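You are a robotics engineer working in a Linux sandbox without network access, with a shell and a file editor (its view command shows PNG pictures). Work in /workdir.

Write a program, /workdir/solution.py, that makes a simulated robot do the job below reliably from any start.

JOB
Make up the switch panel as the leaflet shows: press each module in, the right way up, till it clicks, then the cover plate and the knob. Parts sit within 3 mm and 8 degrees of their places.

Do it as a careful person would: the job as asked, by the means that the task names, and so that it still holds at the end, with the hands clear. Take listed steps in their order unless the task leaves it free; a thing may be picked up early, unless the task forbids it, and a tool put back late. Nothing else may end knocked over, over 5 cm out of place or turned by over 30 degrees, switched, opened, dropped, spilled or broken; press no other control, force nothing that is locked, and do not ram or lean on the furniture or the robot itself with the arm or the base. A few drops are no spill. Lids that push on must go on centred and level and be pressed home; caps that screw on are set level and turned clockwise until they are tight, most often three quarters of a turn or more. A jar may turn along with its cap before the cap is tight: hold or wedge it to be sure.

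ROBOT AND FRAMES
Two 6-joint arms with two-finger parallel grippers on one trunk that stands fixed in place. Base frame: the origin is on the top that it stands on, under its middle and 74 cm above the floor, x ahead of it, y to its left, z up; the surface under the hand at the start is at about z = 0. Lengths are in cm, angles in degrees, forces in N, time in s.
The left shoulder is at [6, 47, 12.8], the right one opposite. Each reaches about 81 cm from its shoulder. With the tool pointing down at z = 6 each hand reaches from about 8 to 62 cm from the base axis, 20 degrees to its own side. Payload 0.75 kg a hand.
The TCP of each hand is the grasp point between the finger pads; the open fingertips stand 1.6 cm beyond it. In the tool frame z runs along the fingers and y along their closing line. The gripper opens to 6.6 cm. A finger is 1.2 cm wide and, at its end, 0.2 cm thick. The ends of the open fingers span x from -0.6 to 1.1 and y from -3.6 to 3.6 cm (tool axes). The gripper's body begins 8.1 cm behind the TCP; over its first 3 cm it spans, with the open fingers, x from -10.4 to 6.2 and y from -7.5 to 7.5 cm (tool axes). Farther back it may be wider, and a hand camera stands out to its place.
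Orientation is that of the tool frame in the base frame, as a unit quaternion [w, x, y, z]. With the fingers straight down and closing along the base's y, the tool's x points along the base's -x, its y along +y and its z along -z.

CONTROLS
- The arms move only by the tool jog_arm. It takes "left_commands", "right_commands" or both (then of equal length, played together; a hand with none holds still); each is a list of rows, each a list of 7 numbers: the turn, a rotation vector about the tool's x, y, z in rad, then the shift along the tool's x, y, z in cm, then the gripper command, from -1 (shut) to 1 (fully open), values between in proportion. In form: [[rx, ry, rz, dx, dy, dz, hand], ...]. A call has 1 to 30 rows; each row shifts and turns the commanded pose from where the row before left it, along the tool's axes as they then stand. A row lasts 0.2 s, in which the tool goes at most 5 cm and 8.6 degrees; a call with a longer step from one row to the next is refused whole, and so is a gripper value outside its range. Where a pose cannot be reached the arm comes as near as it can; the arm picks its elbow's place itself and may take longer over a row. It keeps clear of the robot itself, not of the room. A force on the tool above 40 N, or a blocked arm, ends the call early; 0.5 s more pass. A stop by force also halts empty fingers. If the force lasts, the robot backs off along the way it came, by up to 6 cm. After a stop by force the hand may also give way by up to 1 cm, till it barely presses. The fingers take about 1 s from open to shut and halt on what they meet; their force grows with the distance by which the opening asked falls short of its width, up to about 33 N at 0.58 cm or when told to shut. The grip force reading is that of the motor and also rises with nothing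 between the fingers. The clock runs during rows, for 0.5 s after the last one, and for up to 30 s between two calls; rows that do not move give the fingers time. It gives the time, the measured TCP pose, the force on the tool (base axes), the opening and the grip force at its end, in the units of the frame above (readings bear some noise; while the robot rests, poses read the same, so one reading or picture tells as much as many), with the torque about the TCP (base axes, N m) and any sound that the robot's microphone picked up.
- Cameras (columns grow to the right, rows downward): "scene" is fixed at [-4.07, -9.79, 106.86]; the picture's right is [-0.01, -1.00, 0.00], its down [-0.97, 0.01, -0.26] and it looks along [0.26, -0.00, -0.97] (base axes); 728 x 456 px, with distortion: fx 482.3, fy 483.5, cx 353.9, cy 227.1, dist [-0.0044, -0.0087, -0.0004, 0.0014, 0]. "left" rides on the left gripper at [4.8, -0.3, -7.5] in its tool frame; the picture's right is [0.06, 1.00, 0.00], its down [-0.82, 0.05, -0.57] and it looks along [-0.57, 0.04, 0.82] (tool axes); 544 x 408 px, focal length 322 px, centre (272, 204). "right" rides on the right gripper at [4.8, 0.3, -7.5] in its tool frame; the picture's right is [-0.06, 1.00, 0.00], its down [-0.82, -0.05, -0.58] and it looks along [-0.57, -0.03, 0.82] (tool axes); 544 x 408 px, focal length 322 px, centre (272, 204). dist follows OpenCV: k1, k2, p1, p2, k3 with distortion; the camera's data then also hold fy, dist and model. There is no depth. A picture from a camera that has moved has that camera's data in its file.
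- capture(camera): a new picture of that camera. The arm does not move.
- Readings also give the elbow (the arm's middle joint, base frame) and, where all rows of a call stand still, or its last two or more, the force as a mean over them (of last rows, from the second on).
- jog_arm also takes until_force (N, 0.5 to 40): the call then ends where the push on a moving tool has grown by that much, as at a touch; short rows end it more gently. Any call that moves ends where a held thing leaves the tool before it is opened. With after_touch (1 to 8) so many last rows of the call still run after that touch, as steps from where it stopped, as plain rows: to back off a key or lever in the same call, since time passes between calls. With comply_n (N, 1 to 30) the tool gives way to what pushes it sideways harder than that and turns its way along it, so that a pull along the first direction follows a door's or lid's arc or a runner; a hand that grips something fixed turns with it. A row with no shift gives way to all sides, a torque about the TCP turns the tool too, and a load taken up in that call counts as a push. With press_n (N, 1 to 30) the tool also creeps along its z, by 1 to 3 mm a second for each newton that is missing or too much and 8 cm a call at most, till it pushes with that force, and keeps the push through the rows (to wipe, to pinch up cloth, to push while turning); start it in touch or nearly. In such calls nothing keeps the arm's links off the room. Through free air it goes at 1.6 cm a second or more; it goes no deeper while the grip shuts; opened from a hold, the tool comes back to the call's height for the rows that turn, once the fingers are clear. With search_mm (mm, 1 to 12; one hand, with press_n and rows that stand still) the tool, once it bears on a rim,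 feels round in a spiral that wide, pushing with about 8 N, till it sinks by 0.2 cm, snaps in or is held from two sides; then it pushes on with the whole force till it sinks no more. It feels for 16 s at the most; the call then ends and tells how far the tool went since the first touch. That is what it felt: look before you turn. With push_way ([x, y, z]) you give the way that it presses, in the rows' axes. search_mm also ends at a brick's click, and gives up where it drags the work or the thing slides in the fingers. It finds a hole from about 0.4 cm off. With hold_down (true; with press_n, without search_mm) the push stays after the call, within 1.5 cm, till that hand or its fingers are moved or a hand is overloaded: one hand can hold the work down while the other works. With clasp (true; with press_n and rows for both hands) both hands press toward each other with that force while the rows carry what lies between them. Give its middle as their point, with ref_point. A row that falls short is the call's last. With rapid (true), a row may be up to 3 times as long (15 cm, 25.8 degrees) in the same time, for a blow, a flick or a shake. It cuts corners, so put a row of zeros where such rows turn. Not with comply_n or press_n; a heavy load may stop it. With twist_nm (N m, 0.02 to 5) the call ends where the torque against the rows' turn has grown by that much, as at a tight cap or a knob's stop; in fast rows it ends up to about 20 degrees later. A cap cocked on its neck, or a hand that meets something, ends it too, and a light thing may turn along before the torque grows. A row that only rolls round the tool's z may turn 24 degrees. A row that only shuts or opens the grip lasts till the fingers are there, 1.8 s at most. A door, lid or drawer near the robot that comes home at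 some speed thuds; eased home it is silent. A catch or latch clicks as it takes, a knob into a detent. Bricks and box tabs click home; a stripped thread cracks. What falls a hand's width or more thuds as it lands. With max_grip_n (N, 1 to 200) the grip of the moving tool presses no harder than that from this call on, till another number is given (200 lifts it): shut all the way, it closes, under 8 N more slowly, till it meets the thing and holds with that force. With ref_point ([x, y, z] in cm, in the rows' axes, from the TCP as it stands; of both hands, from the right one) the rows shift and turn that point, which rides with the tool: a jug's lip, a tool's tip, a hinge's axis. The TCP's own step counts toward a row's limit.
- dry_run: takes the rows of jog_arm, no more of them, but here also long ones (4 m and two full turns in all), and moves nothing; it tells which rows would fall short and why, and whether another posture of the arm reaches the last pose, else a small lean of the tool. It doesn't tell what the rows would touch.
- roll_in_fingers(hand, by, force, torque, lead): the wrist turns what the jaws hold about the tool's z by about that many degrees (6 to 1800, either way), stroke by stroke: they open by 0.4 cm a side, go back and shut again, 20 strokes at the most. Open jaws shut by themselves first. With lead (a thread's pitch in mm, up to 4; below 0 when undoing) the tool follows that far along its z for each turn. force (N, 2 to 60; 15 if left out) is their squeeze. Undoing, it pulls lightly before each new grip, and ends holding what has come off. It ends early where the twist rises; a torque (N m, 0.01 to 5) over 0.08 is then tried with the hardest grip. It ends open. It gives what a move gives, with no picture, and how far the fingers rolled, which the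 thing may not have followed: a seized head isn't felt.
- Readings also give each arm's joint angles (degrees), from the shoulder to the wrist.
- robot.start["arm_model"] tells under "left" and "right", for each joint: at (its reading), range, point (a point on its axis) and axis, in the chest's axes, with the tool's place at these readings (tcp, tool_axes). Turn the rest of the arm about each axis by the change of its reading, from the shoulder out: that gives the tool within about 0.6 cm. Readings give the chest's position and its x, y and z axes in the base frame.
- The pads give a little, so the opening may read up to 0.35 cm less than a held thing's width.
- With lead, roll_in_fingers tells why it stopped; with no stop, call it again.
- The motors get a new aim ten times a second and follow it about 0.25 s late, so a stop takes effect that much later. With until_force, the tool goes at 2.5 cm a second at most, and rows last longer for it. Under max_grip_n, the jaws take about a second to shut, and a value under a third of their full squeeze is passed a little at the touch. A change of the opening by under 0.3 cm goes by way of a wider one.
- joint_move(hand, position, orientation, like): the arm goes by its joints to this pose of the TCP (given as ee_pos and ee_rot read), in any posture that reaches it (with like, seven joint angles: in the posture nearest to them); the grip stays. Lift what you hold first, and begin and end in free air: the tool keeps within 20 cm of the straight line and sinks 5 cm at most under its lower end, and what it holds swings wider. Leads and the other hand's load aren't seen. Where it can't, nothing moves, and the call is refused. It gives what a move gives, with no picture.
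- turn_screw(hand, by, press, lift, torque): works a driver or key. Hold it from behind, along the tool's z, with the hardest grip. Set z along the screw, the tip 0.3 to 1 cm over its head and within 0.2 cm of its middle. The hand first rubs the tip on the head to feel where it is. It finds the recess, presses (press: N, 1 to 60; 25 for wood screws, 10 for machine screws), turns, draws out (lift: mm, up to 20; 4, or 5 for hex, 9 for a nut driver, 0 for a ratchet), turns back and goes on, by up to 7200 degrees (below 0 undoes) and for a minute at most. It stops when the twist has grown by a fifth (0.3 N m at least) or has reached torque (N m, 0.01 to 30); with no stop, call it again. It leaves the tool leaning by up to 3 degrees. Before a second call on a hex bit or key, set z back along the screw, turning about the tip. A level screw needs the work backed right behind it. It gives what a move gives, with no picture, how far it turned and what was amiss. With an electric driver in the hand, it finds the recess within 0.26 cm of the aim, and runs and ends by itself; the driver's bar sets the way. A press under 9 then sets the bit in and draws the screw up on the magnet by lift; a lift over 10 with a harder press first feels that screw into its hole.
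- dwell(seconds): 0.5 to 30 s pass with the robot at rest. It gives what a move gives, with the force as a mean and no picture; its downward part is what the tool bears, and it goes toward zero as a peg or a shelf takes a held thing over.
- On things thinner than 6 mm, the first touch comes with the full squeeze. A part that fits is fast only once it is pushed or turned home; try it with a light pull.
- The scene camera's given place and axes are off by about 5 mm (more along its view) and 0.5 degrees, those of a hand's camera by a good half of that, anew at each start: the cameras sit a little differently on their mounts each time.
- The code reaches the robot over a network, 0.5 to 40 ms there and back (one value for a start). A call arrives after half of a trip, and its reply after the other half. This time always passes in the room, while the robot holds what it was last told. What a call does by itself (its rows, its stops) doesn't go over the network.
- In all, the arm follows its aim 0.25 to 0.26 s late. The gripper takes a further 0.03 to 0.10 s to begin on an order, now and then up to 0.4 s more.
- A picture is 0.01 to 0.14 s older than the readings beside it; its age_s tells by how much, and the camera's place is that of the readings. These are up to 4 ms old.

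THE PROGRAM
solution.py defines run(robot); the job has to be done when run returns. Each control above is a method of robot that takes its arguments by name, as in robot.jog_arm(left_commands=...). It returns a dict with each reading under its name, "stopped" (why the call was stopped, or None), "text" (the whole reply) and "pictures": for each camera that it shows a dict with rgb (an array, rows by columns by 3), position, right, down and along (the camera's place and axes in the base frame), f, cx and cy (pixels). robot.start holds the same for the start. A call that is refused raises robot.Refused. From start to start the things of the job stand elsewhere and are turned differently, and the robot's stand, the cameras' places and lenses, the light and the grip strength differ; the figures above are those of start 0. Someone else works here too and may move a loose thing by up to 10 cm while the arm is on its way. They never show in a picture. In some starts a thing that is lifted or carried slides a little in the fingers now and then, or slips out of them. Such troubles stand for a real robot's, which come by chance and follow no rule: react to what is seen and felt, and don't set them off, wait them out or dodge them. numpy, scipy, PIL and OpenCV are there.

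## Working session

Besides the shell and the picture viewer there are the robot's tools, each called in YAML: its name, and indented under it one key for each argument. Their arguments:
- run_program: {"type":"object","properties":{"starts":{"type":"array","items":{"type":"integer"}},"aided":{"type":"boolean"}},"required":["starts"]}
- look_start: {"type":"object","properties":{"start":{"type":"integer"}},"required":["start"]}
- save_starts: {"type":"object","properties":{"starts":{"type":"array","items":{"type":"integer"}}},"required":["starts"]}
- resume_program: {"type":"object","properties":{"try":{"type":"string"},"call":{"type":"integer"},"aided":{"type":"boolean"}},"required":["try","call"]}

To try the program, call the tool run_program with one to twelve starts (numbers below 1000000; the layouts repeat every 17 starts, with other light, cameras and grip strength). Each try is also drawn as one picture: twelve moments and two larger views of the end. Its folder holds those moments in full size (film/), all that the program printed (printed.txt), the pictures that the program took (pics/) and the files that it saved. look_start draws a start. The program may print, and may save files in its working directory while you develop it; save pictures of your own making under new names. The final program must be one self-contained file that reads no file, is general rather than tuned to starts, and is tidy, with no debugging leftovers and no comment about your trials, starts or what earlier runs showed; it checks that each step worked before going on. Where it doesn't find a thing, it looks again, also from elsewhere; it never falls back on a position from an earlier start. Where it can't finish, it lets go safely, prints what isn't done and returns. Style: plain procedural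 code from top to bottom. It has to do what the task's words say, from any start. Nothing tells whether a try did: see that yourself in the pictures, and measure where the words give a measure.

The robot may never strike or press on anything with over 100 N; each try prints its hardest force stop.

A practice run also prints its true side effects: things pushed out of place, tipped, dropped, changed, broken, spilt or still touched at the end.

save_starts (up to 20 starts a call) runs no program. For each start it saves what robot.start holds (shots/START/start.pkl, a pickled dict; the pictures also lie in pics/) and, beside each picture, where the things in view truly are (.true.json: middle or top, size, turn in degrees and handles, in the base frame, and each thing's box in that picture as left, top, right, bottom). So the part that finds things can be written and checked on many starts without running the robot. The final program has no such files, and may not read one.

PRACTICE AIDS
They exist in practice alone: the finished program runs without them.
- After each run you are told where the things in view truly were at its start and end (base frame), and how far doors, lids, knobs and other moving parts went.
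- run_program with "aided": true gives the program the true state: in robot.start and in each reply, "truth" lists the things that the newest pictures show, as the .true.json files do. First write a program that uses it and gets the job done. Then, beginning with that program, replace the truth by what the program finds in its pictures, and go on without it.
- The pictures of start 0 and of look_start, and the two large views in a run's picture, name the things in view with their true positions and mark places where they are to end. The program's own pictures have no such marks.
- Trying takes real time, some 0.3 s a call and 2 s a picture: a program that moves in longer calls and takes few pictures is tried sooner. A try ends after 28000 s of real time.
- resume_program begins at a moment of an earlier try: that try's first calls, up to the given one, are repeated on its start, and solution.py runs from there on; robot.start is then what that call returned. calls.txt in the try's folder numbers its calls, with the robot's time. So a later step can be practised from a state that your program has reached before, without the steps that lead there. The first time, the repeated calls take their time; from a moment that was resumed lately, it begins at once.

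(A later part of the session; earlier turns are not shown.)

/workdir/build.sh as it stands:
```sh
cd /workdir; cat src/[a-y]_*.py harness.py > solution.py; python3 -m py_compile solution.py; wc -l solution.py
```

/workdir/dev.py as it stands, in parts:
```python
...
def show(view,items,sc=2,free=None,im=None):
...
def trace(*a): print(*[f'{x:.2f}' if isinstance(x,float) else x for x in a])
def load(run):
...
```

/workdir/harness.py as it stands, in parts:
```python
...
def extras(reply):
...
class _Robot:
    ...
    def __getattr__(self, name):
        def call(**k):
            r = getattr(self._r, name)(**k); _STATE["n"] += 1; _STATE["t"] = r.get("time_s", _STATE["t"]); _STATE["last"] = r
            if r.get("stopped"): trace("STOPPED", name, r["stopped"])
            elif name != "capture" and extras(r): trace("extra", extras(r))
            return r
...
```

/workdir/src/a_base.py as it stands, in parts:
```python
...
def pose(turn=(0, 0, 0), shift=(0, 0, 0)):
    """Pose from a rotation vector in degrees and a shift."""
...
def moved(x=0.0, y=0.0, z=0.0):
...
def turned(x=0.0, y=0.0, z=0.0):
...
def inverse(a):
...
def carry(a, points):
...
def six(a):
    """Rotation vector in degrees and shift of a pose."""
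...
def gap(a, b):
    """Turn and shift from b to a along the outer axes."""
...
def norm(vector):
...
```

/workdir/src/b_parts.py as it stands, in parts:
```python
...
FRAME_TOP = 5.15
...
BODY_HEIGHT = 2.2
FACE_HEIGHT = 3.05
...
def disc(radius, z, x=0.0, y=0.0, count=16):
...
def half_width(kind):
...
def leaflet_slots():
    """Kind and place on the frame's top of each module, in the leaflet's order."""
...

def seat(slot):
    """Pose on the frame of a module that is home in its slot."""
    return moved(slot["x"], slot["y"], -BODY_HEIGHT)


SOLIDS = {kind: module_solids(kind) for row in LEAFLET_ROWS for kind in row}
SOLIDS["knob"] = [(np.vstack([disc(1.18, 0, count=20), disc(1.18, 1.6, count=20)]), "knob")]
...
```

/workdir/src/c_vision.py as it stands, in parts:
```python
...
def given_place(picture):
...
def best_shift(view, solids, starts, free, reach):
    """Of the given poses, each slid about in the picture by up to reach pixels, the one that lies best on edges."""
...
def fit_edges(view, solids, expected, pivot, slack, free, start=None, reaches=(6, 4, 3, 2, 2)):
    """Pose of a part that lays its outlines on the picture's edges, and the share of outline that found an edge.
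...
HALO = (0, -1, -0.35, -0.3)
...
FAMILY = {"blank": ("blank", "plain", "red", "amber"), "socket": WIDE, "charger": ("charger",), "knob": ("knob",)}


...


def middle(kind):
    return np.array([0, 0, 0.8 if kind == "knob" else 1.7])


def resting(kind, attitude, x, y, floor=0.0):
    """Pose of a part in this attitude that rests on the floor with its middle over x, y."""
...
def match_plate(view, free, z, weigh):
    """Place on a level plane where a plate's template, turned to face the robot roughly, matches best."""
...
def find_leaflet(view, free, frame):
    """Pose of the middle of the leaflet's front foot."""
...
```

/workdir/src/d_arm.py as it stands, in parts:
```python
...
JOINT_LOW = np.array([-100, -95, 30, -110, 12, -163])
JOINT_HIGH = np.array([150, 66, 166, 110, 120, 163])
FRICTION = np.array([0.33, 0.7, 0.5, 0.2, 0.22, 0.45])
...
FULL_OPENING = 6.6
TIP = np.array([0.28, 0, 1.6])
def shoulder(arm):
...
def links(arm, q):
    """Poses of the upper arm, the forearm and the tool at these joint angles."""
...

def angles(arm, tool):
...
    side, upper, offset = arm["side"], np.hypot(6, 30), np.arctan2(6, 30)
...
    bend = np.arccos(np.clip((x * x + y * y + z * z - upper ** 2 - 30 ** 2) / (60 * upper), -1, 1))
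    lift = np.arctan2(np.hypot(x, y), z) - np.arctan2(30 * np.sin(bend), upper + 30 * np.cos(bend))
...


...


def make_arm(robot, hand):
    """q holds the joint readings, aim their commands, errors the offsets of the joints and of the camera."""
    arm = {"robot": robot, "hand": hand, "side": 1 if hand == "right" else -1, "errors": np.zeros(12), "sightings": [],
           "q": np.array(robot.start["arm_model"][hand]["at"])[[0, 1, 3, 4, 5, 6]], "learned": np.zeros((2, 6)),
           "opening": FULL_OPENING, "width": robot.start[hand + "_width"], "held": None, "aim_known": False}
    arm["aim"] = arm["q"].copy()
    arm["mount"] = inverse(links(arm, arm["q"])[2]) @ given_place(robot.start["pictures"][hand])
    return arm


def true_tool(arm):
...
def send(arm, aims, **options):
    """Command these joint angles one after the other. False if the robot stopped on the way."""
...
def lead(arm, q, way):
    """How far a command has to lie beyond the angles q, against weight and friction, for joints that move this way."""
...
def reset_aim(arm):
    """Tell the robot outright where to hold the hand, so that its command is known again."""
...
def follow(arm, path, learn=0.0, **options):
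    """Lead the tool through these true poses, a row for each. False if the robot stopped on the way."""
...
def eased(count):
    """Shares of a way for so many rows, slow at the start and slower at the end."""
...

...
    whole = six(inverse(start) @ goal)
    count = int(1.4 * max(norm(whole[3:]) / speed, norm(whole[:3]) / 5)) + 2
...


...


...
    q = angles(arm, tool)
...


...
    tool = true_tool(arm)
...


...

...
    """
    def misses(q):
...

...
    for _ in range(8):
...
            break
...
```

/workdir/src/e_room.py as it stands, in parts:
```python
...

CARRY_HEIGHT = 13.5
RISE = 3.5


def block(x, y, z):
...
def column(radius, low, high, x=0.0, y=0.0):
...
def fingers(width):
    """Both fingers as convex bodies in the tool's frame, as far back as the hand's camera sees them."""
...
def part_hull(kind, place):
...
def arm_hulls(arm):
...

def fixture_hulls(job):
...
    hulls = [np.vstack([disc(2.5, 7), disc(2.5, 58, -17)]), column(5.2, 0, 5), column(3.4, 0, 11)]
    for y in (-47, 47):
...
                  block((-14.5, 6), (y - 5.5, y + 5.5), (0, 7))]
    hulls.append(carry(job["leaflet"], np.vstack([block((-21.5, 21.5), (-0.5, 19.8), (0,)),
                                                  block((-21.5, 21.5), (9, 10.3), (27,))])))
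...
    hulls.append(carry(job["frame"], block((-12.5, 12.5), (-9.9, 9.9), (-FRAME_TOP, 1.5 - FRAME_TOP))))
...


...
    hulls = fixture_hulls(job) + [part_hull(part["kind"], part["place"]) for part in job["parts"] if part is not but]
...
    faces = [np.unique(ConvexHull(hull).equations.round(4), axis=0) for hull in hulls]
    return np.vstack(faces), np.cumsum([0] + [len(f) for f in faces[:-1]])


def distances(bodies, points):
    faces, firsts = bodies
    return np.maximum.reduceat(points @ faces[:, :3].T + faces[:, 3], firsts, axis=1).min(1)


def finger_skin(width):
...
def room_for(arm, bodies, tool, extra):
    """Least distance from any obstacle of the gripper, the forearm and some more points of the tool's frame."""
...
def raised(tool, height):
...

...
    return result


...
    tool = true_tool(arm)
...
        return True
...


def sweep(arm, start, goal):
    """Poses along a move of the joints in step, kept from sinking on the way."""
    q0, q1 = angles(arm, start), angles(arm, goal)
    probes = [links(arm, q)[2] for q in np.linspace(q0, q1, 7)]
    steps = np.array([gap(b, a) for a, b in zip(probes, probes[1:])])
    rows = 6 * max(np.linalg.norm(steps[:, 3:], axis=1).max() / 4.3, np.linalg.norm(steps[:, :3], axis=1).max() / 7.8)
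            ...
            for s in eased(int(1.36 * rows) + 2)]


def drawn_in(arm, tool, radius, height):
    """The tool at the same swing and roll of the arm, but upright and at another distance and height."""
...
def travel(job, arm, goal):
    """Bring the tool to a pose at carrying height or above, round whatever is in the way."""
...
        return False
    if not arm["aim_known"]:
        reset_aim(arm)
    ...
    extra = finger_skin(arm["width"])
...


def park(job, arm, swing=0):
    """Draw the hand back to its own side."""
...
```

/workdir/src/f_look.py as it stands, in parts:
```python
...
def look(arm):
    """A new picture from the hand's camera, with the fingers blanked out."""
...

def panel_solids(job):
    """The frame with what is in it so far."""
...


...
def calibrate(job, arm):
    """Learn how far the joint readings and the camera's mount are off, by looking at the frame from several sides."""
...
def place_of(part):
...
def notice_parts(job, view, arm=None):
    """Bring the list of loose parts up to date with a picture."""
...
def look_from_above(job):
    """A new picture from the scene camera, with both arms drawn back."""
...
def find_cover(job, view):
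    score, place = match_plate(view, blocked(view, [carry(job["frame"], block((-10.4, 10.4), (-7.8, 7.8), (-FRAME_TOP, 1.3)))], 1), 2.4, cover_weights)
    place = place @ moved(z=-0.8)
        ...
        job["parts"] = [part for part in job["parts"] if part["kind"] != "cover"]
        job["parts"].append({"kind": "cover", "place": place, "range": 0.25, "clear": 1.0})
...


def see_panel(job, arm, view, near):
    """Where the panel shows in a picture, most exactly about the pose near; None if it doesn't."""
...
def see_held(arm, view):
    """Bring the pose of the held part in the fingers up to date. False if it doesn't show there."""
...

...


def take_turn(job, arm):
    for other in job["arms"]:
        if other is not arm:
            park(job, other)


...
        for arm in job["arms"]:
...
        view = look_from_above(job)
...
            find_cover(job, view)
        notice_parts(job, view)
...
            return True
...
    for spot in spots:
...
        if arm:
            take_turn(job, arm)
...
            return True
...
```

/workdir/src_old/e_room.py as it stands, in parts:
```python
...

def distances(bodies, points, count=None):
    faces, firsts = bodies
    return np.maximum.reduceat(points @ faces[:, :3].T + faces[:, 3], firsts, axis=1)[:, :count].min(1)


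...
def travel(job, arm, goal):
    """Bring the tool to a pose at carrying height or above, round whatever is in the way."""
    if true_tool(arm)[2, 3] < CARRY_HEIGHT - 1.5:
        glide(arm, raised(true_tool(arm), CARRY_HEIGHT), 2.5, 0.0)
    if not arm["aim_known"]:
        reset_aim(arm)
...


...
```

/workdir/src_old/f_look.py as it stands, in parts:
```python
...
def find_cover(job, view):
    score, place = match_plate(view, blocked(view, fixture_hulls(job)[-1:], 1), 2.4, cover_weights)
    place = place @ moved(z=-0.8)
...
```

```bash
cd /workdir && cp -r src src_old && python3 - <<'E'
s=open('src/d_arm.py').read()
a=s.index('def angles('); b=s.index('def make_arm(')
s=s[:a]+'''def angles(arm, tool):
    """Joint angles, elbow up, that bring the tool to a pose (or each of many), or as near as the arm is long."""
    side, upper, offset = arm["side"], np.hypot(6, 30), np.arctan2(6, 30)
    x, y, z = np.moveaxis(tool[..., :3, 3] - 20 * tool[..., :3, 2] - shoulder(arm), -1, 0)
    bend = np.arccos(np.clip((x * x + y * y + z * z - upper ** 2 - 30 ** 2) / (60 * upper), -1, 1))
    lift = np.arctan2(np.hypot(x, y), z) - np.arctan2(30 * np.sin(bend), upper + 30 * np.cos(bend))
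    swing, pitch = np.arctan2(y, x), lift + bend
    east, north, up = np.moveaxis(tool[..., :3, :3], (-2, -1), (0, 1))
    outward, across = np.cos(swing) * east + np.sin(swing) * north, np.cos(swing) * north - np.sin(swing) * east
    under, along = np.cos(pitch) * outward - np.sin(pitch) * up, np.sin(pitch) * outward + np.cos(pitch) * up
    return np.degrees(np.stack([side * swing, lift - offset, bend + offset, side * np.arctan2(across[2], under[2]),
                                np.arccos(np.clip(along[2], -1, 1)), side * np.arctan2(along[1], -along[0])], -1))


def in_range(q, margin):
    return np.all((q >= JOINT_LOW + margin) & (q <= JOINT_HIGH - margin), axis=-1)


'''+s[b:]
s=s.replace('FULL_OPENING = 6.6','''SHAKE = np.array([0.6, 1.3, 1.1, 0.5, 0.55, 0.8])
SCATTER = np.array([0.1, 0.15, 0.15, 0.09, 0.15, 0.12])
FULL_OPENING = 6.6''')
s=s.replace('''"held": None, "aim_known": False}
    arm["aim"] = arm["q"].copy()
    arm["mount"] = inverse(links(arm, arm["q"])[2]) @ given_place(robot.start["pictures"][hand])
''','''"held": None, "aim_known": False}
    arm["aim"] = arm["q"].copy()
    arm["mount"] = inverse(links(arm, arm["q"])[2]) @ given_place(robot.start["pictures"][hand])
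''')
a=s.index('def glide(')
s=s[:a]+'''def straight(start, goal, speed):
    """Poses along a straight move, about speed cm apart."""
    whole = six(inverse(start) @ goal)
    count = int(1.4 * max(norm(whole[3:]) / speed, norm(whole[:3]) / 5)) + 2
    return [start @ pose(whole[:3] * share, whole[3:] * share) for share in eased(count)]


def glide(arm, goal, speed=1.5, learn=0.3):
    return follow(arm, straight(true_tool(arm), goal, speed), learn)


def swung(arm, tool, rise):
    """A pose after the shoulder alone has raised it."""
    q = angles(arm, tool)
    q[1] -= np.degrees(rise / norm((tool[:3, 3] - shoulder(arm))[:2]))
    return links(arm, q)[2]


def dip(arm, depth):
    """Lower the tool by the shoulder alone: the other joints stay put, so it strays least to the side."""
    tool = true_tool(arm)
    return follow(arm, [swung(arm, tool, -depth * share) for share in eased(int(3 * abs(depth)) + 3)])


def settle(arm, goal, point, tolerance):
    """Bring a point of the tool to within a tolerance of where the goal pose puts it.

    Joints stick and slip, so only those that help most are moved, each with a fading shake about its new angle.
    """
    def misses(q):
        return gap(links(arm, q + arm["errors"][:6])[2] @ moved(*point), goal @ moved(*point)) / tolerance

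    extra = np.zeros(6)
    for _ in range(8):
        q, miss = arm["q"], misses(arm["q"])
        if max(abs(miss)) < 1:
            break
        slopes = np.stack([(misses(q + step) - miss) * 10 for step in np.eye(6) * 0.1], 1)
        options = []
        for used in np.array(list(itertools.product((0, 1), repeat=6))[1:]):
            step = -np.linalg.pinv(slopes * used) @ miss * used
            options.append((norm(miss + slopes @ step) ** 2 + np.sum((slopes * used * SCATTER) ** 2), step))
        step = min(options, key=lambda option: option[0])[1]
        centre = q + step + lead(arm, q + step, np.zeros(6)) + extra
        if not send(arm, [centre + np.sign(step) * SHAKE * share for share in (1, -0.88, 0.76, -0.64, 0.52, -0.4, 0)]):
            return False
        short = np.clip(q + step - arm["q"], -0.6, 0.6) * (step != 0)
        extra += 0.25 * short
        arm["learned"] += 0.15 * short
    return True


def set_opening(arm, opening):
    arm["opening"] = float(np.clip(opening, 0, FULL_OPENING))
    send(arm, [arm["aim"]])
'''
open('src/d_arm.py','w').write(s)

s=open('src/e_room.py').read()
s=s.replace('CARRY_HEIGHT = 13.5\n','CARRY_HEIGHT = 13.5\nRISE = 3.5\n')
a=s.index('def fixture_hulls('); b=s.index('def distances(')
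s=s[:a]+'''def fixture_hulls(job):
    """The camera mast, the feet of the arms, the leaflet, the cover plate's rest, and the panel on its board."""
    hulls = [np.vstack([disc(2.5, 7), disc(2.5, 58, -17)]), column(5.2, 0, 5), column(3.4, 0, 11)]
    for y in (-47, 47):
        hulls += [column(10.2, 0, 1.6, 6, y), column(6.5, 0, 9, 6, y), column(4.5, 0, 17, 6, y),
                  block((-14.5, 6), (y - 5.5, y + 5.5), (0, 7))]
    hulls.append(carry(job["leaflet"], np.vstack([block((-21.5, 21.5), (-0.5, 19.8), (0,)),
                                                  block((-21.5, 21.5), (9, 10.3), (27,))])))
    hulls += [carry(rest, block((-8.5, 8.5), (-7.5, 7.5), (0, 1.3))) for rest in job["rests"]]
    hulls.append(carry(job["frame"], block((-12.5, 12.5), (-9.9, 9.9), (-FRAME_TOP, 1.5 - FRAME_TOP))))
    hulls.append(carry(job["frame"], block((-10.4, 10.4), (-7.8, 7.8), (-FRAME_TOP, 0.8 * job["cover_home"]))))
    return hulls + [part_hull(slot["kind"], job["frame"] @ seat(slot)) for slot in job["slots"] if slot["home"]]


def obstacles(job, arm=None, but=None):
    """Faces of the convex bodies on the table, and where each body's faces begin; with an arm, the other arm too."""
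    hulls = fixture_hulls(job) + [part_hull(part["kind"], part["place"]) for part in job["parts"] if part is not but]
    hulls += [hull for other in job["arms"] if arm and other is not arm for hull in arm_hulls(other)]
    faces = [np.unique(ConvexHull(hull).equations.round(4), axis=0) for hull in hulls]
    return np.vstack(faces), np.cumsum([0] + [len(f) for f in faces[:-1]])


'''+s[b:]
s=s.replace('''def distances(bodies, points, count=None):''','def distances(bodies, points):').replace('axis=1)[:, :count].min(1)','axis=1).min(1)')
s=s.replace('''def sweep(''','''def hover(tool):
    """Where a low pose (or each of many) is come at from: first straight up, then back along the fingers."""
    result = moved(z=RISE) @ tool
    back = np.maximum(0, CARRY_HEIGHT - result[..., 2:3, 3]) / np.maximum(-result[..., 2:3, 2], 0.3)
    result[..., :3, 3] -= back * result[..., :3, 2]
    return result


def rise(arm):
    """Take the tool up to carrying height. False if the robot stopped on the way."""
    tool = true_tool(arm)
    if tool[2, 3] > CARRY_HEIGHT - 1.5:
        return True
    corner = moved(z=RISE) @ tool
    return follow(arm, straight(tool, corner, 1.5) + straight(corner, hover(tool), 2.5))


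def sweep(''')
s=s.replace('''    if true_tool(arm)[2, 3] < CARRY_HEIGHT - 1.5:
        glide(arm, raised(true_tool(arm), CARRY_HEIGHT), 2.5, 0.0)
''','''    if not rise(arm):
        return False
''')
open('src/e_room.py','w').write(s)

s=open('src/f_look.py').read()
a=s.index('def seat('); b=s.index('def panel_solids(')
seat=s[a:b]; s=s[:a]+s[b:]
s=s.replace('fixture_hulls(job)[-1:]','[carry(job["frame"], block((-10.4, 10.4), (-7.8, 7.8), (-FRAME_TOP, 1.3)))]')
s=s.replace('''        job["parts"].append({"kind": "cover", "place": place, "range": 0.25, "clear": 1.0})''','''        job["parts"].append({"kind": "cover", "place": place, "range": 0.25, "clear": 1.0})
        job["rests"] = [moved(z=-place[2, 3]) @ place]''')
s+='''

def vantage(job, spot):
    """An arm, and a pose of its tool, from which the hand's camera has a good view of a spot."""
    bodies, options = obstacles(job), []
    for arm, tilt, roll in itertools.product(job["arms"], (0, 20, 40), range(-135, 136, 45)):
        x, y, _ = spot - shoulder(arm)
        tool = turned(z=np.degrees(np.arctan2(y, x))) @ turned(y=180 - tilt) @ turned(z=roll)
        ray = carry(tool, (-0.35, 0, 0.94))
        tool[:3, 3] = spot - 27 * ray - carry(tool, arm["mount"][:3, 3])
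        if tool[2, 3] > CARRY_HEIGHT and in_range(angles(arm, tool), 5) and room_for(arm, bodies, tool, finger_skin(0)) > 2:
            options.append((ray[2] + np.hypot(x, y) / 100 + abs(roll) / 2000, arm, tool))
    return min(options, key=lambda option: option[0], default=(0, None, None))[1:]


def take_turn(job, arm):
    for other in job["arms"]:
        if other is not arm:
            park(job, other)


def search(job, kind):
    """Look for a part of this kind: from above, with the arms drawn aside in turn, then all over the table from near."""
    for swing in (0, 45, -45):
        for arm in job["arms"]:
            park(job, arm, swing)
        view = look_from_above(job)
        if not job["cover_home"]:
            find_cover(job, view)
        notice_parts(job, view)
        if any(part["kind"] == kind for part in job["parts"]):
            return True
    spots = [place_of(part) for part in job["parts"] if part["range"] > 0.12]
    spots += [np.array([x, y * (-1) ** row, 1.5]) for row, x in enumerate((2, 18, 34, 50)) for y in range(-48, 49, 16)]
    for spot in spots:
        arm, tool = vantage(job, spot)
        if arm:
            take_turn(job, arm)
            arm["opening"] = 0.0
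            if travel(job, arm, tool):
                notice_parts(job, look(arm), arm)
        if any(part["kind"] == kind for part in job["parts"]):
            return True
    return False
'''
open('src/f_look.py','w').write(s)
s=open('src/b_parts.py').read()
s=s.replace('SOLIDS = {kind',seat+'SOLIDS = {kind',1)
open('src/b_parts.py','w').write(s)
E
git_rm=1; rm src/g_job.py
cat > src/g_plan.py <<'E'

# ---------------------------------------------------------------- choosing a hand, a grip and a way

MOVE_COST = 5.0


def grip(level, yaw, lean, depth, width, cost=0.0):
    """A way to hold a part. The fingers close along its y, turned by yaw, and reach by depth past a level of it."""
    tool = moved(z=level) @ turned(z=yaw) @ turned(y=180 + lean) @ moved(*-TIP + (0, 0, depth))
    return {"tool": tool, "width": width, "cost": cost}


def grips(kind):
    if kind == "cover":
        return [grip(0.62, yaw, lean, 0.32, 2.7) for yaw in (0, 180) for lean in range(-24, 25, 8)]
    if kind == "knob":
        return [grip(0.8, yaw, lean, 0.5, 2.36) for yaw in range(0, 360, 30) for lean in range(-180, 180, 15)]
    found = []
    for yaw, cost in ((0, 0), (180, 0), (90, 1.5), (270, 1.5)):
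        plate, body = (2 * half_width(kind) - 0.05, 2 * half_width(kind) - 0.25) if yaw % 180 else (4.5, 3.6)
        found += [grip(2.62, yaw, lean, depth, plate, cost + 1.4 - depth)
                  for lean in range(-56, 57, 8) for depth in (1.4, 0.8, 0.4)]
        found += [grip(0.9, yaw, lean, 0.8, body, cost) for lean in range(124, 237, 8)]
    return found


def strain(arm, tools):
    """How awkward each pose is for the arm, with the way down to it; infinite where it can't be taken."""
    low, high = angles(arm, tools), angles(arm, hover(tools))
    tilt = np.degrees(np.arccos(np.clip(-tools[..., 2, 2], -1, 1)))
    corners = np.array([(-10.4, 0, -8.1, 1), (6.8, 0, -6.6, 1), (-0.2, 0, 1.6, 1), (0.75, 0, 1.6, 1)])
    over_table = np.all(tools[..., 2, :] @ corners.T > (0.8, 0.8, -0.05, -0.05), axis=-1)
    cost = ((tilt / 17) ** 2 + np.maximum(0, 55 - np.minimum(low, high)[..., 2]) / 10
            + np.maximum(0, abs(low[..., 5]) - 120) / 40 + np.maximum(0, 35 - low[..., 4]) / 10)
    usable = in_range(low, 3) & in_range(high, 3) & over_table & (tilt < 58) & (abs(tools[..., 2, 1]) < 0.2)
    return np.where(usable, cost, np.inf)


def crowding(job, arm, bodies, tool, opening):
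    """How near to other things the hand comes there and on the way down; infinite if it touches."""
    skin = finger_skin(opening)
    tips = min(distances(bodies, carry(at, skin)).min() for at in (tool, moved(z=RISE / 2) @ tool))
    room = min(room_for(arm, bodies, at, skin[skin[:, 2] < -3]) for at in (tool, moved(z=RISE) @ tool, hover(tool)))
    if min(tips, room) < 0.05:
        return np.inf
    failures = sum(norm(gap(tool, other)[3:]) < 2.5 and norm(gap(tool, other)[:3]) < 20 for other in job["failed"])
    return 8 * max(0, 0.4 - tips) + 2 * max(0, 1.5 - room) + 2 * failures


def free_places(bodies, kind, attitudes):
    """Poses on clear spots of the table, as near to both arms as may be."""
    spots = block(np.arange(4, 50, 2), np.arange(-36, 37, 2), (0,))
    room = distances(bodies, spots + (0, 0, 1))
    far = np.hypot(spots[:, 0] - 6, abs(spots[:, 1]) + 47) - 1.5 * np.minimum(room, 10)
    chosen = []
    for spot in spots[np.argsort(far)][room[np.argsort(far)] > 4.6]:
        if len(chosen) < 10 and all(norm(spot - other) > 6 for other in chosen):
            chosen.append(spot)
    rests = [resting(kind, turned(z=yaw) @ attitude, 0, 0) for yaw in range(0, 360, 30) for attitude in attitudes]
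    return [moved(*spot) @ rest for spot in chosen for rest in rests]


def plan(job, part, goals, holder=None, by_stages=False):
    """Cost, arm, grip and end of the first move in the cheapest chain that brings a part to one of the goals.

    By stages, the part may be put down on the way, to be taken by the other hand or in another grip.
    """
    kind, bodies = part["kind"], obstacles(job, but=part)
    attitudes = [np.eye(4)] + (list(LYING[shape_of(kind)][:-1]) if by_stages and part["place"][2, 2] < 0.9 else [])
    places = np.array(goals + (free_places(bodies, kind, attitudes) if by_stages else []) + [part["place"]])
    options = grips(kind)
    tools = places @ np.array([option["tool"] for option in options])[:, None]
    hands = [(arm, option) for arm in job["arms"] for option in options]
    costs = np.vstack([strain(arm, tools) for arm in job["arms"]]) + [[option["cost"] / 2] for _, option in hands]
    checked = set()
    if holder:
        hands.append((holder, {"tool": inverse(part["in_hand"]), "width": part["width"]}))
        costs[:, -1] = np.inf
        costs = np.vstack([costs, np.r_[strain(holder, places[:-1] @ hands[-1][1]["tool"]), 0]])
        checked.add((len(hands) - 1, len(places) - 1))
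    leans = np.array([option["tool"][2, 2] for _, option in hands])
    costs[leans > -np.cos(np.radians(36)), :len(goals)] = np.inf
    while True:
        left = np.where(np.arange(len(places)) < len(goals), 0, np.inf)
        for _ in range(4 if by_stages else 1):
            onward = costs[:, :-1] + left[:-1]
            totals = costs + onward.min(1)[:, None] + MOVE_COST
            left[len(goals):] = totals.min(0)[len(goals):]
        if left[-1] == np.inf:
            return np.inf, None, None, None
        chain, at = [], len(places) - 1
        while at >= len(goals):
            hand = int(totals[:, at].argmin())
            chain += [(hand, at), (hand, int(onward[hand].argmin()))]
            at = chain[-1][1]
        if checked.issuperset(chain):
            end = chain[1][1]
            return (left[-1], *hands[chain[0][0]], goals[end] if end < len(goals) else places[end])
        for hand, at in set(chain) - checked:
            arm, option = hands[hand]
            play = 0.6 if at < len(goals) or kind == "cover" else 1.4
            costs[hand, at] += crowding(job, arm, bodies, places[at] @ option["tool"], option["width"] + play)
        checked.update(chain)


def best_plan(job, parts, goals, holder=None):
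    """The plan, and the part, that is cheapest of all."""
    plans = [(*plan(job, part, goals, holder), part) for part in parts]
    if min(option[0] for option in plans) > 2 * MOVE_COST + 1 and parts[0]["kind"] != "cover":
        plans += [(*plan(job, part, goals, holder, True), part) for part in parts]
    return min(plans, key=lambda option: option[0])
E
python3 - <<'E'
s=open('/workdir/src/c_vision.py').read()
a=s.index('LYING = {'); b=s.index('FAMILY =')
s=s[:a]+'''MODULE_LYING = (turned(y=87), turned(y=-87), turned(x=77), turned(x=-77), turned(x=180))
LYING = {"blank": MODULE_LYING, "socket": MODULE_LYING, "charger": MODULE_LYING, "knob": (turned(y=90), turned(y=180))}
'''+s[b:]
s=s.replace('''def middle(kind):''','''def shape_of(kind):
    return next(shape for shape, kinds in FAMILY.items() if kind in kinds)


def middle(kind):''')
open('/workdir/src/c_vision.py','w').write(s)
E
cat > src/h_job.py <<'E'

# ---------------------------------------------------------------- handling

ROUGH = np.array([1.5, 1.5, 1.5, 0.12, 0.12, 0.2])


def still_holds(arm):
    """False once the part has left the fingers."""
    if arm["held"] and arm["width"] < arm["held"]["width"] - 0.9:
        trace("LOST", arm["held"]["kind"], arm["width"], carry(true_tool(arm), TIP))
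        arm["held"] = None
    return bool(arm["held"])


def find_again(job, arm, planned):
    """The planned part as the hand's camera now shows it, or None if it isn't there like that."""
    kind, view = planned["kind"], look(arm)
    job["parts"] = [part for part in job["parts"] if part is not planned]
    if kind == "cover":
        start = best_shift(view, SOLIDS[kind], [planned["place"] @ turned(z=z) for z in (-2, 0, 2)], view["free"], 30)
        place, share = fit_edges(view, SOLIDS[kind], planned["place"], planned["place"], (0.3, 0.3, 3, 1, 1, 0.2),
                                 view["free"], start)
        trace("cover seen", share, gap(place, planned["place"]))
        job["parts"] += [dict(planned, place=place)] * (share > 0.5)
    else:
        notice_parts(job, view, arm)
    for part in job["parts"]:
        if part["kind"] == kind and norm(place_of(part) - place_of(planned)) < 2.5:
            turns = {"knob": range(0, 360, 5), "blank": (0, 180), "amber": (0, 180)}.get(kind, (0,))
            part["place"] = min((part["place"] @ turned(z=turn) for turn in turns),
                                key=lambda place: norm(gap(place, planned["place"])[:3]))
            if norm(gap(part["place"], planned["place"])[:3]) < 15:
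                return part
    return None


def pick(job, arm, planned, grip):
    """Take hold of a part. False if it isn't there as planned, or the fingers miss it."""
    kind = planned["kind"]
    take_turn(job, arm)
    arm["opening"] = min(FULL_OPENING, grip["width"] + 1.6)
    part = find_again(job, arm, planned) if travel(job, arm, hover(planned["place"] @ grip["tool"])) else None
    if not part or not glide(arm, moved(z=RISE) @ part["place"] @ grip["tool"], 2.0):
        return False
    job["parts"] = [other for other in job["parts"] if other is not part]
    view = look(arm)
    place, share = fit_edges(view, SOLIDS[kind], part["place"], moved(*place_of(part)),
                             (0.3, 0.3, 0.01 if kind == "knob" else 3, 0.3, 0.3, 0.2), view["free"], reaches=(10, 6, 4, 3, 2))
    trace("near", share, gap(place, part["place"]), six(place))
    if share < 0.45:
        notice_parts(job, view, arm)
        return False
    tool = place @ grip["tool"]
    if not (settle(arm, moved(z=RISE) @ tool, TIP, 2 * ROUGH) and glide(arm, tool, 1.0)
            and settle(arm, tool, TIP, ROUGH * (1, 1, 1, 1, 1, 0.5))):
        return False
    set_opening(arm, 0)
    trace("width", arm["width"], grip["width"], gap(true_tool(arm), tool))
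    if not -0.6 < arm["width"] - grip["width"] < 0.2:
        set_opening(arm, grip["width"] + 1.6)
        return False
    in_hand = inverse(true_tool(arm)) @ place
    in_hand[:3, :3], in_hand[1, 3] = inverse(grip["tool"])[:3, :3], 0
    arm["held"] = {"kind": kind, "place": place, "in_hand": in_hand, "width": grip["width"]}
    return True


def let_go(arm, play):
    set_opening(arm, arm["held"]["width"] + play)
    arm["held"] = None


def put_down(job, arm, place):
    """Stand the held part on the table."""
    held = arm["held"]
    if not travel(job, arm, hover(place @ inverse(held["in_hand"]))):
        return
    see_held(arm, look(arm))
    tool = place @ inverse(held["in_hand"])
    if glide(arm, moved(z=RISE) @ tool, 2.0) and glide(arm, moved(z=0.6) @ tool, 1.0):
        dip(arm, true_tool(arm)[2, 3] - tool[2, 3] + 0.3)
        if still_holds(arm):
            let_go(arm, 1.4)
            job["parts"].append({"kind": held["kind"], "place": place, "range": 0.1, "clear": 1.0})


def sight_target(job, arm, target):
    """Where a pose on the frame lies as the hand's camera now shows it; None if panel or held part don't show."""
    view = look(arm)
    frame = see_panel(job, arm, view, job["frame"] @ moved(*target[:2, 3])) if see_held(arm, view) else None
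    return None if frame is None else frame @ target


def line_up(job, arm, step, target):
    """Hold the part over its target so that the shoulder alone can lower it in. Gives the target as seen, or None."""
    held, goal = arm["held"], None
    for attempt in range(6):
        goal = sight_target(job, arm, target)
        if goal is None:
            return None
        entering = goal @ moved(z=step["entry"]) @ inverse(held["in_hand"])
        over = swung(arm, entering, step["over"] - step["entry"])
        miss = gap(true_tool(arm) @ held["in_hand"], over @ held["in_hand"])
        trace("miss", miss)
        if max(abs(miss) / step["tolerance"]) < 1.4:
            break
        if strain(arm, entering) == np.inf or norm(miss[3:]) > 0.6 and not glide(arm, over, 1.2):
            return None
        if not settle(arm, over, held["in_hand"][:3, 3], step["tolerance"]):
            return None
    return goal


def set_in(job, arm, step, target):
    """Lower the held part into its place and let go of it. Gives that place as seen, or None."""
    held = arm["held"]
    for attempt in range(4):
        tool = job["frame"] @ target @ moved(z=step["release"]) @ inverse(held["in_hand"])
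        goal = line_up(job, arm, step, target) if travel(job, arm, hover(tool)) else None
        if goal is None:
            return None
        dip(arm, (inverse(goal) @ true_tool(arm) @ held["in_hand"])[2, 3] - step["release"] + 0.1)
        goal = sight_target(job, arm, target) if still_holds(arm) else None
        if goal is None:
            return None
        offset = inverse(goal) @ true_tool(arm) @ held["in_hand"]
        trace("lowered", six(offset), arm["reply"][arm["hand"] + "_force"])
        if offset[2, 3] < (step["entry"] + step["release"]) / 2 and norm(offset[:2, 3]) < 0.3:
            let_go(arm, 0.6)
            return goal
    return None


def see_set(job, arm, step, target):
    """How far off its target a part lies in the panel, as a pose, and the target; None if it doesn't show there."""
    view = look(arm)
    frame = see_panel(job, arm, view, job["frame"] @ moved(*target[:2, 3]))
    goal = (job["frame"] if frame is None else frame) @ target
    solids = SOLIDS[step["kind"]][step["kind"] not in ("cover", "knob"):]
    fits = [fit_edges(view, solids, goal @ moved(z=z), goal, (2, 2, 0.01 if step["kind"] == "knob" else 2, 0.1, 0.1, 0.5), view["free"], reaches=(8, 6, 4, 3, 2))
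            for z in np.linspace(0, step["entry"], 5)]
    place, share = max(fits, key=lambda fit: fit[1])
    trace("lies", share, six(inverse(goal) @ place))
    return (inverse(goal) @ place if share > 0.5 else None), goal


def press(arm, spot, forces):
    """Press straight down on a spot with the fingertips, harder and harder till something snaps. True if it did."""
    tool = true_tool(arm)
    tool[:3, 3] += spot + (0, 0, 0.6) - carry(tool, TIP)
    high = moved(z=RISE - 0.6) @ tool
    glide(arm, high, 2.0)
    glide(arm, tool, 1.0)
    settle(arm, tool, TIP, ROUGH * (2, 2, 2, 1, 1, 1.5))
    snapped = False
    for force in forces:
        going = send(arm, [arm["aim"]] * 7, press_n=force, push_way=(-tool[2, :3]).tolist())
        snapped = any(sound in arm["reply"].get("heard", "") for sound in ("snap", "click"))
        trace("press", force, carry(true_tool(arm), TIP) - spot, arm["reply"][arm["hand"] + "_force"])
        if snapped or not going:
            break
    arm["aim"] = arm["q"].copy()
    glide(arm, moved(z=RISE + 1) @ true_tool(arm), 1.5, 0.0)
    reset_aim(arm)
    return snapped


def press_home(job, arm, step, target):
    """Press a part that has been set in till it is home."""
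    glide(arm, moved(z=RISE + 0.5) @ true_tool(arm), 1.5)
    set_opening(arm, 2.0 if step["kind"] == "regulator" else 0)
    snapped = False
    for spot in step["spots"]:
        offset, goal = see_set(job, arm, step, target)
        if offset is None:
            return False
        if snapped and offset[2, 3] < 0.2 and step["kind"] != "cover":
            return True
        snapped = press(arm, carry(goal @ offset, spot), (8, 14, 20, 26, 30))
    offset, goal = see_set(job, arm, step, target)
    return offset is not None and offset[2, 3] < 0.2


def do_step(job, step):
    """Fetch a part of the step's kind, set it in and press it home."""
    kind = step["kind"]
    goals = [job["frame"] @ target @ moved(z=step["release"]) for target in step["targets"]]
    for attempt in range(16):
        holder = next((arm for arm in job["arms"] if still_holds(arm)), None)
        if not holder and not any(part["kind"] == kind for part in job["parts"]) and not search(job, kind):
            return False
        parts = [holder["held"]] if holder else [part for part in job["parts"] if part["kind"] == kind]
        cost, arm, grip, end, part = best_plan(job, parts, goals, holder)
        if arm is None:
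            trace("NO PLAN", kind, [part["place"][:2, 3] for part in parts])
            return False
        target = next((target for target, goal in zip(step["targets"], goals) if goal is end), None)
        trace("plan", kind, cost, arm["hand"], "held" if holder else part["place"][:2, 3], grip["width"], six(grip["tool"] @ turned(y=180)), end[:3, 3])
        if not holder:
            if not pick(job, arm, part, grip):
                job["failed"].append(part["place"] @ grip["tool"])
                rise(arm)
        elif target is None:
            put_down(job, arm, end)
        elif set_in(job, arm, step, target) is not None and press_home(job, arm, step, target):
            return True
    return False


# ---------------------------------------------------------------- the job


def list_steps(job):
    """For each part in turn: its targets on the frame, heights over them, tolerance and spots to press on."""
    steps = []
    for slot in job["slots"]:
        turns = (0, 180) if slot["kind"] in ("blank", "amber") else (0,)
        top = SOLIDS[slot["kind"]][2 if slot["kind"] in ("plain", "red", "amber") else 1][0][:, 2].max()
        steps.append({"kind": slot["kind"], "slot": slot, "targets": [seat(slot) @ turned(z=turn) for turn in turns],
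                      "over": BODY_HEIGHT + 1.6, "entry": BODY_HEIGHT + 0.3, "release": BODY_HEIGHT - 0.8,
                      "tolerance": np.array([1.2, 1.2, 1.0, 0.06, 0.06, 0.25]), "spots": [(0, 0, top)] * 3})
    steps.append({"kind": "cover", "targets": [np.eye(4), turned(z=180)], "over": 1.9, "entry": 0.85, "release": 0.5,
                  "tolerance": np.array([0.5, 0.5, 0.2, 0.035, 0.035, 0.2]),
                  "spots": [(x, 0, 0.8) for x in (0, -8, 8)]})
    regulator = next(seat(slot) for slot in job["slots"] if slot["kind"] == "regulator")
    steps.append({"kind": "knob", "targets": [regulator @ pose((0, 0, turn), (0, 0, FACE_HEIGHT)) for turn in range(0, 360, 30)],
                  "over": 1.7, "entry": 1.1, "release": 0.5, "tolerance": np.array([1.2, 1.2, 20, 0.035, 0.035, 0.2]),
                  "spots": [(0, 0, 1.6)] * 3})
    return steps


def begin(robot):
    job = {"robot": robot, "arms": [make_arm(robot, hand) for hand in ("left", "right")], "parts": [], "rests": [],
           "slots": [dict(slot, home=False) for slot in leaflet_slots()], "cover_home": False, "failed": [],
           "frame": np.eye(4), "frame_in_scene": np.eye(4)}
    for arm in job["arms"]:
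        reset_aim(arm)
        start = true_tool(arm)
        near = drawn_in(arm, start, 25, 27)
        follow(arm, sweep(arm, start, near))
        follow(arm, sweep(arm, near, pose((0, 180, 0), shoulder(arm) * (1, 1, 0) + (25, 0, 27))))
    view = look_from_above(job)
    score, frame = match_plate(view, view["free"], FRAME_TOP, frame_weights)
    frame, share = fit_edges(view, SOLIDS["frame"][:1], frame, frame, (0.01, 0.01, 3, 1, 1, 0.01), view["free"], reaches=(4, 3, 2))
    job["frame"] = job["frame_in_scene"] = frame
    job["leaflet"] = find_leaflet(view, view["free"], frame)[1]
    trace("frame", score, share, six(frame))
    for arm in job["arms"]:
        calibrate(job, arm)
        park(job, arm)
        trace("errors", arm["errors"], six(job["frame"]))
    job["leaflet"] = moved(*gap(job["frame"], frame)[3:]) @ job["leaflet"]
    view = look_from_above(job)
    find_cover(job, view)
    notice_parts(job, view)
    trace("parts", [(part["kind"], *part["place"][:2, 3].round().tolist()) for part in job["parts"]])
    return job


def run(robot):
    job = begin(robot)
    for step in list_steps(job):
        trace("STEP", step["kind"])
        if not do_step(job, step):
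            print("Not done:", step["kind"])
            break
        if "slot" in step:
            step["slot"]["home"] = True
        job["cover_home"] |= step["kind"] == "cover"
    for arm in job["arms"]:
        park(job, arm)
E
cat > t17.py <<'E'
exec(open('dev.py').read())
PAN=pickle.load(open('pan.pkl','rb'))
class R: pass
NAME={'plain':'plain','red-l':'red','blank':'blank','fan r':'regulator','black':'charger','amber':'amber','socke':'socket','grey ':'knob','white':'cover'}
def mkjob(i):
    r=R(); r.start=pickle.load(open(f'shots/{i}/start.pkl','rb')); F,C,Lf,th=PAN[i]
    job=dict(arms=[make_arm(r,h) for h in ('left','right')],frame=F,leaflet=Lf,slots=[dict(s,home=False) for s in leaflet_slots()],cover_home=False,failed=[])
    job['parts']=[dict(kind=NAME[x['name'][:5]],place=pose((0,0,x['yaw']),(*x['centre'][:2],x['foot_top_z'][0]))) for x in th if x['name'][:5] in NAME]
    job['rests']=[moved(z=-p['place'][2,3])@p['place'] for p in job['parts'] if p['kind']=='cover']
    for a in job['arms']: a['q']=angles(a,pose((0,180,0),shoulder(a)*(1,1,0)+(25,0,27)))
    return job
if __name__=='__main__':
  for i in map(int,sys.argv[1:]):
    job=mkjob(i); t=time.time(); out=[]
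    for st in list_steps(job):
        kind=st['kind']; goals=[job['frame']@x@moved(z=st['release']) for x in st['targets']]; P=[p for p in job['parts'] if p['kind']==kind]
        if P:
            c,a,g,end,p=best_plan(job,P,goals); job['parts']=[q for q in job['parts'] if q is not p]
            out.append(f"{kind[:3]}:NONE{p['place'][:2,3]}" if a is None else f"{a['hand'][0]}{c-5:.0f}/{np.degrees(np.arccos(-g['tool'][2,2])):.0f}"+('x' if abs(g['tool'][0,1])>.9 and kind!='knob' else '')+('' if any(end is g for g in goals) else f'R{end[0,3]:.0f},{end[1,3]:.0f}'))
        if 'slot' in st: st['slot']['home']=True
        job['cover_home']|=kind=='cover'
    print(i,f'{time.time()-t:.0f}s',*out,flush=True)
E
(python3 t17.py 0 1 2 3 4 5 6 7 8 > v/o1.txt 2>&1 & python3 t17.py 9 10 11 12 13 14 15 16 > v/o2.txt 2>&1; wait; cat v/o1.txt v/o2.txt)
```

```text
0 2s l0/0 l0/0 r0/0 l2/8 r0/0 l4/16 l7/8R10,-8 l0/0 r3/8x r0/0 l1/8 l3/8 l4/16 cov:NONE[ 36.8 -27.3] l6/0R12,0
1 3s l0/0 r1/8 l1/8 l3/16 r0/0 l4/16 r6/16 l0/0 r1/0 r0/0 l1/8 r1/8 l9/8xR12,0 cov:NONE[ 38.7 -27.8] l6/0R12,0
2 1s l0/0 l0/0 r0/0 l2/8 r0/0 l4/16 l6/24 l0/0 r0/0 l0/0 l1/8 r1/0 l7/8R10,-8 cov:NONE[ 36.2 -33.1] l6/0R12,0
3 1s l0/0 l0/0 l1/0 r3/16 l0/0 l0/0 l1/8 l0/0 r3/16 l0/0 l0/0 r1/0 l0/0 cov:NONE[ 35.1 -25.9] l2/0
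4 3s l0/0 l0/0 r0/0 l2/8 r0/0 l4/16 l7/8R12,0 l0/0 r2/8 r1/0 l1/8 r4/8 l6/0R12,0 cov:NONE[ 37.6 -33.4] l6/0R12,0
5 2s r0/0 r1/0 l5/0R18,2 l6/8R18,2 r0/0 r3/16 r2/8 l3/16 r0/0 r0/0 r1/8 r1/0 l5/0R20,4 cov:NONE[ 39.5 -37.2] l6/0R20,4
6 2s r0/0 r0/0 l6/24 l7/16R14,-10 r0/0 r1/8 r2/8 l1/8 r0/0 r0/0 r2/8 r0/0 l25/48R4,-14 cov:NONE[ 35.4 -46.7] l6/0R12,0
7 2s r0/0 r1/0 l3/16 l4/16 r0/0 r6/24 l6/0R12,0 l0/0 r0/0 l3/16 l5/24 l6/0R12,0 cov:NONE[ 34.8 -36.8] l6/0R12,0
8 4s l1/8 l1/8 l3/16 r5/8x r1/0 l6/0R22,8 l6/0R22,8 l0/0 r0/0 r5/8x r2/8 r6/8 l7/0R16,10 cov:NONE[ 29.2 -35.7] l8/0R10,12
9 2s l0/0 r1/8 l1/8 l9/24x r1/0 l3/16 l6/0R12,0 l0/0 r0/0 l1/0 l1/8 r2/8 l4/16 cov:NONE[ 37.7 -33.6] l6/0R12,0
10 2s l0/0 l0/0 r0/0 r3/0 r1/0 l4/16 r7/24 l0/0 r0/0 l0/0 l1/8 r2/8 l5/16 cov:NONE[ 34.4 -36.5] l6/0R12,0
11 1s l0/0 l1/0 l1/8 r2/8 l0/0 l0/0 l4/8 l0/0 r3/16 r3/16 l0/0 r5/8x l0/0 cov:NONE[ 36.6 -18.8] l2/0
12 2s l0/0 l1/0 r2/8 l4/8 l0/0 l0/0 l4/16 l0/0 r3/16 r1/8 l1/0 r5/24 l4/8 cov:NONE[ 25.1 -21.4] l0/0
13 3s l0/0 r1/0 l3/0 r5/8 r0/0 l3/16 l5/24 l0/0 r0/0 l0/0 l1/8 r2/8 l9/0R8,16 cov:NONE[ 38.8 -32.2] l8/30
14 1s l0/0 l1/0 l2/8 r3/16 l0/0 l0/0 l2/8 l0/0 l4/16 l3/0 l0/0 r0/0 l0/0 cov:NONE[ 38.3 -20.2] l1/0
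15 1s l0/0 l0/0 l0/0 r2/16 l0/0 l0/0 l1/8 l0/0 r3/16 r2/8 l0/0 r1/0 l1/0 cov:NONE[ 35.8 -27.6] l5/15
16 3s l0/0 l0/0 r0/0 l7/8R12,0 r0/0 l4/16 r1/8 l1/0 r3/8 l0/0 l1/8 r1/0 l4/16 cov:NONE[ 37.9 -33.9] l9/0R12,0
```

```bash
cd /workdir && python3 - <<'E'
s=open('src/h_job.py').read()
s=s.replace('''target @ moved(z=step["release"]) for target in step["targets"]]''','''target @ moved(z=step["clear"]) for target in step["targets"]]''')
s=s.replace('''"release": BODY_HEIGHT - 0.8,
''','''"release": BODY_HEIGHT - 0.8,
                      "clear": BODY_HEIGHT - 0.8,
''')
s=s.replace('''"entry": 0.85, "release": 0.5,''','''"entry": 0.85, "release": 0.5, "clear": 1.5,''')
s=s.replace('''"entry": 1.1, "release": 0.5,''','''"entry": 1.1, "release": 0.5, "clear": 0.7,''')
open('src/h_job.py','w').write(s)
s=open('t17.py').read().replace("st['release']","st['clear']"); open('t17.py','w').write(s)
s=open('harness.py').read()
s=s.replace('''            elif name != "capture" and extras(r): trace("extra", extras(r))''','''            if name != "capture" and extras(r): trace("extra", extras(r))''')
open('harness.py','w').write(s)
E
python3 t17.py 0 5 6 8 12 | sed 's/.*s l.* \(\S*\) \(\S*\)$/\1 \2/'; bash build.sh
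```

```text
r0/0 l6/0R12,0
5 1s r0/0 r1/0 l5/0R18,2 l6/8R18,2 r0/0 r3/16 r2/8 l3/16 r0/0 r0/0 r1/8 r1/0 l5/0R20,4 r0/0 l5/0R20,4
6 2s r0/0 r0/0 l6/24 l7/16R14,-10 r0/0 r1/8 r2/8 l1/8 r0/0 r0/0 r2/8 r0/0 l25/48R4,-14 r0/0 l6/0R12,0
r0/0 l7/0R10,12
r0/8 l0/0
1491 solution.py
```

run_program:
  starts: [0,3]
  aided: true

```text
start 0: the program ran to its end; ended at 846 s after 501 calls; force stops 0; side effects: sp socket10 is still touched; picture: runs/011_start0/film.png
truly, at the start (base frame, cm): plain rocker module middle [12.8, 6.0, 1.7], turned -96.0 degrees; plain rocker module middle [5.5, -19.1, 1.7], turned -83.0 degrees; plain rocker module middle [24.2, 26.2, 1.7], turned -166.0 degrees; plain rocker module middle [30.8, 24.4, 1.7], turned 125.0 degrees; red-lit rocker module middle [15.8, -27.8, 1.8], turned -141.0 degrees; blank module middle [0.8, 13.6, 1.5], turned 61.0 degrees; fan regulator module middle [41.1, 9.9, 2.1], turned 144.0 degrees; black charger module middle [37.9, 19.7, 1.5], turned -89.0 degrees; amber lamp module middle [9.8, -35.3, 1.7], turned -10.0 degrees; red-lit rocker module middle [21.4, 14.8, 1.8], turned 73.0 degrees; socket module middle [30.5, 13.8, 1.5], turned -171.0 degrees; red-lit rocker module middle [25.0, -41.9, 1.8], turned -85.0 degrees; socket module middle [37.9, 27.9, 1.5], turned 76.0 degrees; grey regulator knob middle [7.8, 22.0, 0.8], turned -98.0 degrees; white cover plate middle [36.8, -27.3, 2.0], turned -92.0 degrees; beech plate rest middle [36.8, -27.3, 0.8], turned -92.0 degrees
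truly, at the end (base frame, cm): plain rocker module middle [31.1, 0.6, 4.8], turned -90.0 degrees; plain rocker module middle [31.2, -3.9, 4.7], turned -90.0 degrees; plain rocker module middle [31.2, 2.9, 4.8], turned -90.0 degrees; plain rocker module middle [31.2, -1.6, 4.7], turned -90.0 degrees; red-lit rocker module middle [31.2, -6.1, 4.8], turned -90.0 degrees; blank module middle [31.2, -8.4, 4.5], turned 90.0 degrees; fan regulator module middle [31.1, -11.8, 5.1], turned -90.0 degrees; black charger module middle [23.9, 2.9, 4.5], turned -90.0 degrees; amber lamp module middle [23.9, 0.6, 4.7], turned -90.0 degrees; red-lit rocker module middle [23.9, -8.4, 4.8], turned -90.0 degrees; socket module middle [29.6, 47.3, 26.2], turned -20.0 degrees; red-lit rocker module middle [23.9, -1.6, 4.8], turned -90.0 degrees; socket module middle [23.9, -5.0, 4.5], turned -90.0 degrees; grey regulator knob middle [7.8, 22.0, 0.8], turned -98.0 degrees; white cover plate middle [36.8, -27.3, 2.0], turned -92.0 degrees; beech plate rest middle [36.8, -27.3, 0.8], turned -92.0 degrees
Not done: socket
wall 521 cpu 41 sim 846 calls 501

start 3: the program ran to its end; ended at 1581 s after 954 calls; force stops 0; side effects: sp cover is still touched; picture: runs/011_start3/film.png
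truly, at the start (base frame, cm): plain rocker module middle [11.7, 18.4, 1.7], turned 100.0 degrees; plain rocker module middle [14.6, -16.4, 1.7], turned 141.0 degrees; plain rocker module middle [32.0, 43.6, 1.7], turned -99.0 degrees; plain rocker module middle [40.0, 30.2, 1.7], turned -90.0 degrees; red-lit rocker module middle [12.6, -4.6, 1.8], turned 33.0 degrees; blank module middle [24.0, 37.0, 1.5], turned 117.0 degrees; fan regulator module middle [43.7, 22.0, 2.1], turned -87.0 degrees; black charger module middle [29.9, 30.4, 1.5], turned -96.0 degrees; amber lamp module middle [16.5, -24.9, 1.7], turned -40.0 degrees; red-lit rocker module middle [17.2, 25.0, 1.8], turned -159.0 degrees; socket module middle [36.5, 23.1, 1.5], turned -87.0 degrees; red-lit rocker module middle [15.5, -31.8, 1.8], turned 44.0 degrees; socket module middle [41.1, 39.6, 1.5], turned -136.0 degrees; grey regulator knob middle [17.6, 32.3, 0.8], turned -48.0 degrees; white cover plate middle [35.1, -25.9, 2.0], turned -100.0 degrees; beech plate rest middle [35.1, -25.9, 0.8], turned -100.0 degrees
truly, at the end (base frame, cm): plain rocker module middle [31.2, 8.4, 4.8], turned -90.0 degrees; plain rocker module middle [31.2, 6.1, 4.8], turned -90.0 degrees; plain rocker module middle [31.2, 12.9, 4.8], turned -90.0 degrees; plain rocker module middle [31.2, 10.6, 4.7], turned -90.0 degrees; red-lit rocker module middle [23.9, 8.4, 4.8], turned -90.0 degrees; blank module middle [31.2, 1.6, 4.6], turned 90.0 degrees; fan regulator module middle [31.2, -1.7, 5.1], turned -90.0 degrees; black charger module middle [23.9, 12.9, 4.5], turned -90.0 degrees; amber lamp module middle [23.9, 10.6, 4.8], turned -90.0 degrees; red-lit rocker module middle [31.2, 3.9, 4.8], turned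 -90.0 degrees; socket module middle [23.9, 5.0, 4.5], turned -90.0 degrees; red-lit rocker module middle [23.9, 1.6, 4.8], turned -90.0 degrees; socket module middle [23.9, -1.8, 4.5], turned -89.0 degrees; grey regulator knob middle [17.6, 32.3, 0.8], turned -48.0 degrees; white cover plate middle [29.4, -47.1, 25.9], turned -158.0 degrees; beech plate rest middle [35.1, -25.9, 0.8], turned -100.0 degrees
Not done: cover
wall 1174 cpu 58 sim 1581 calls 954
```

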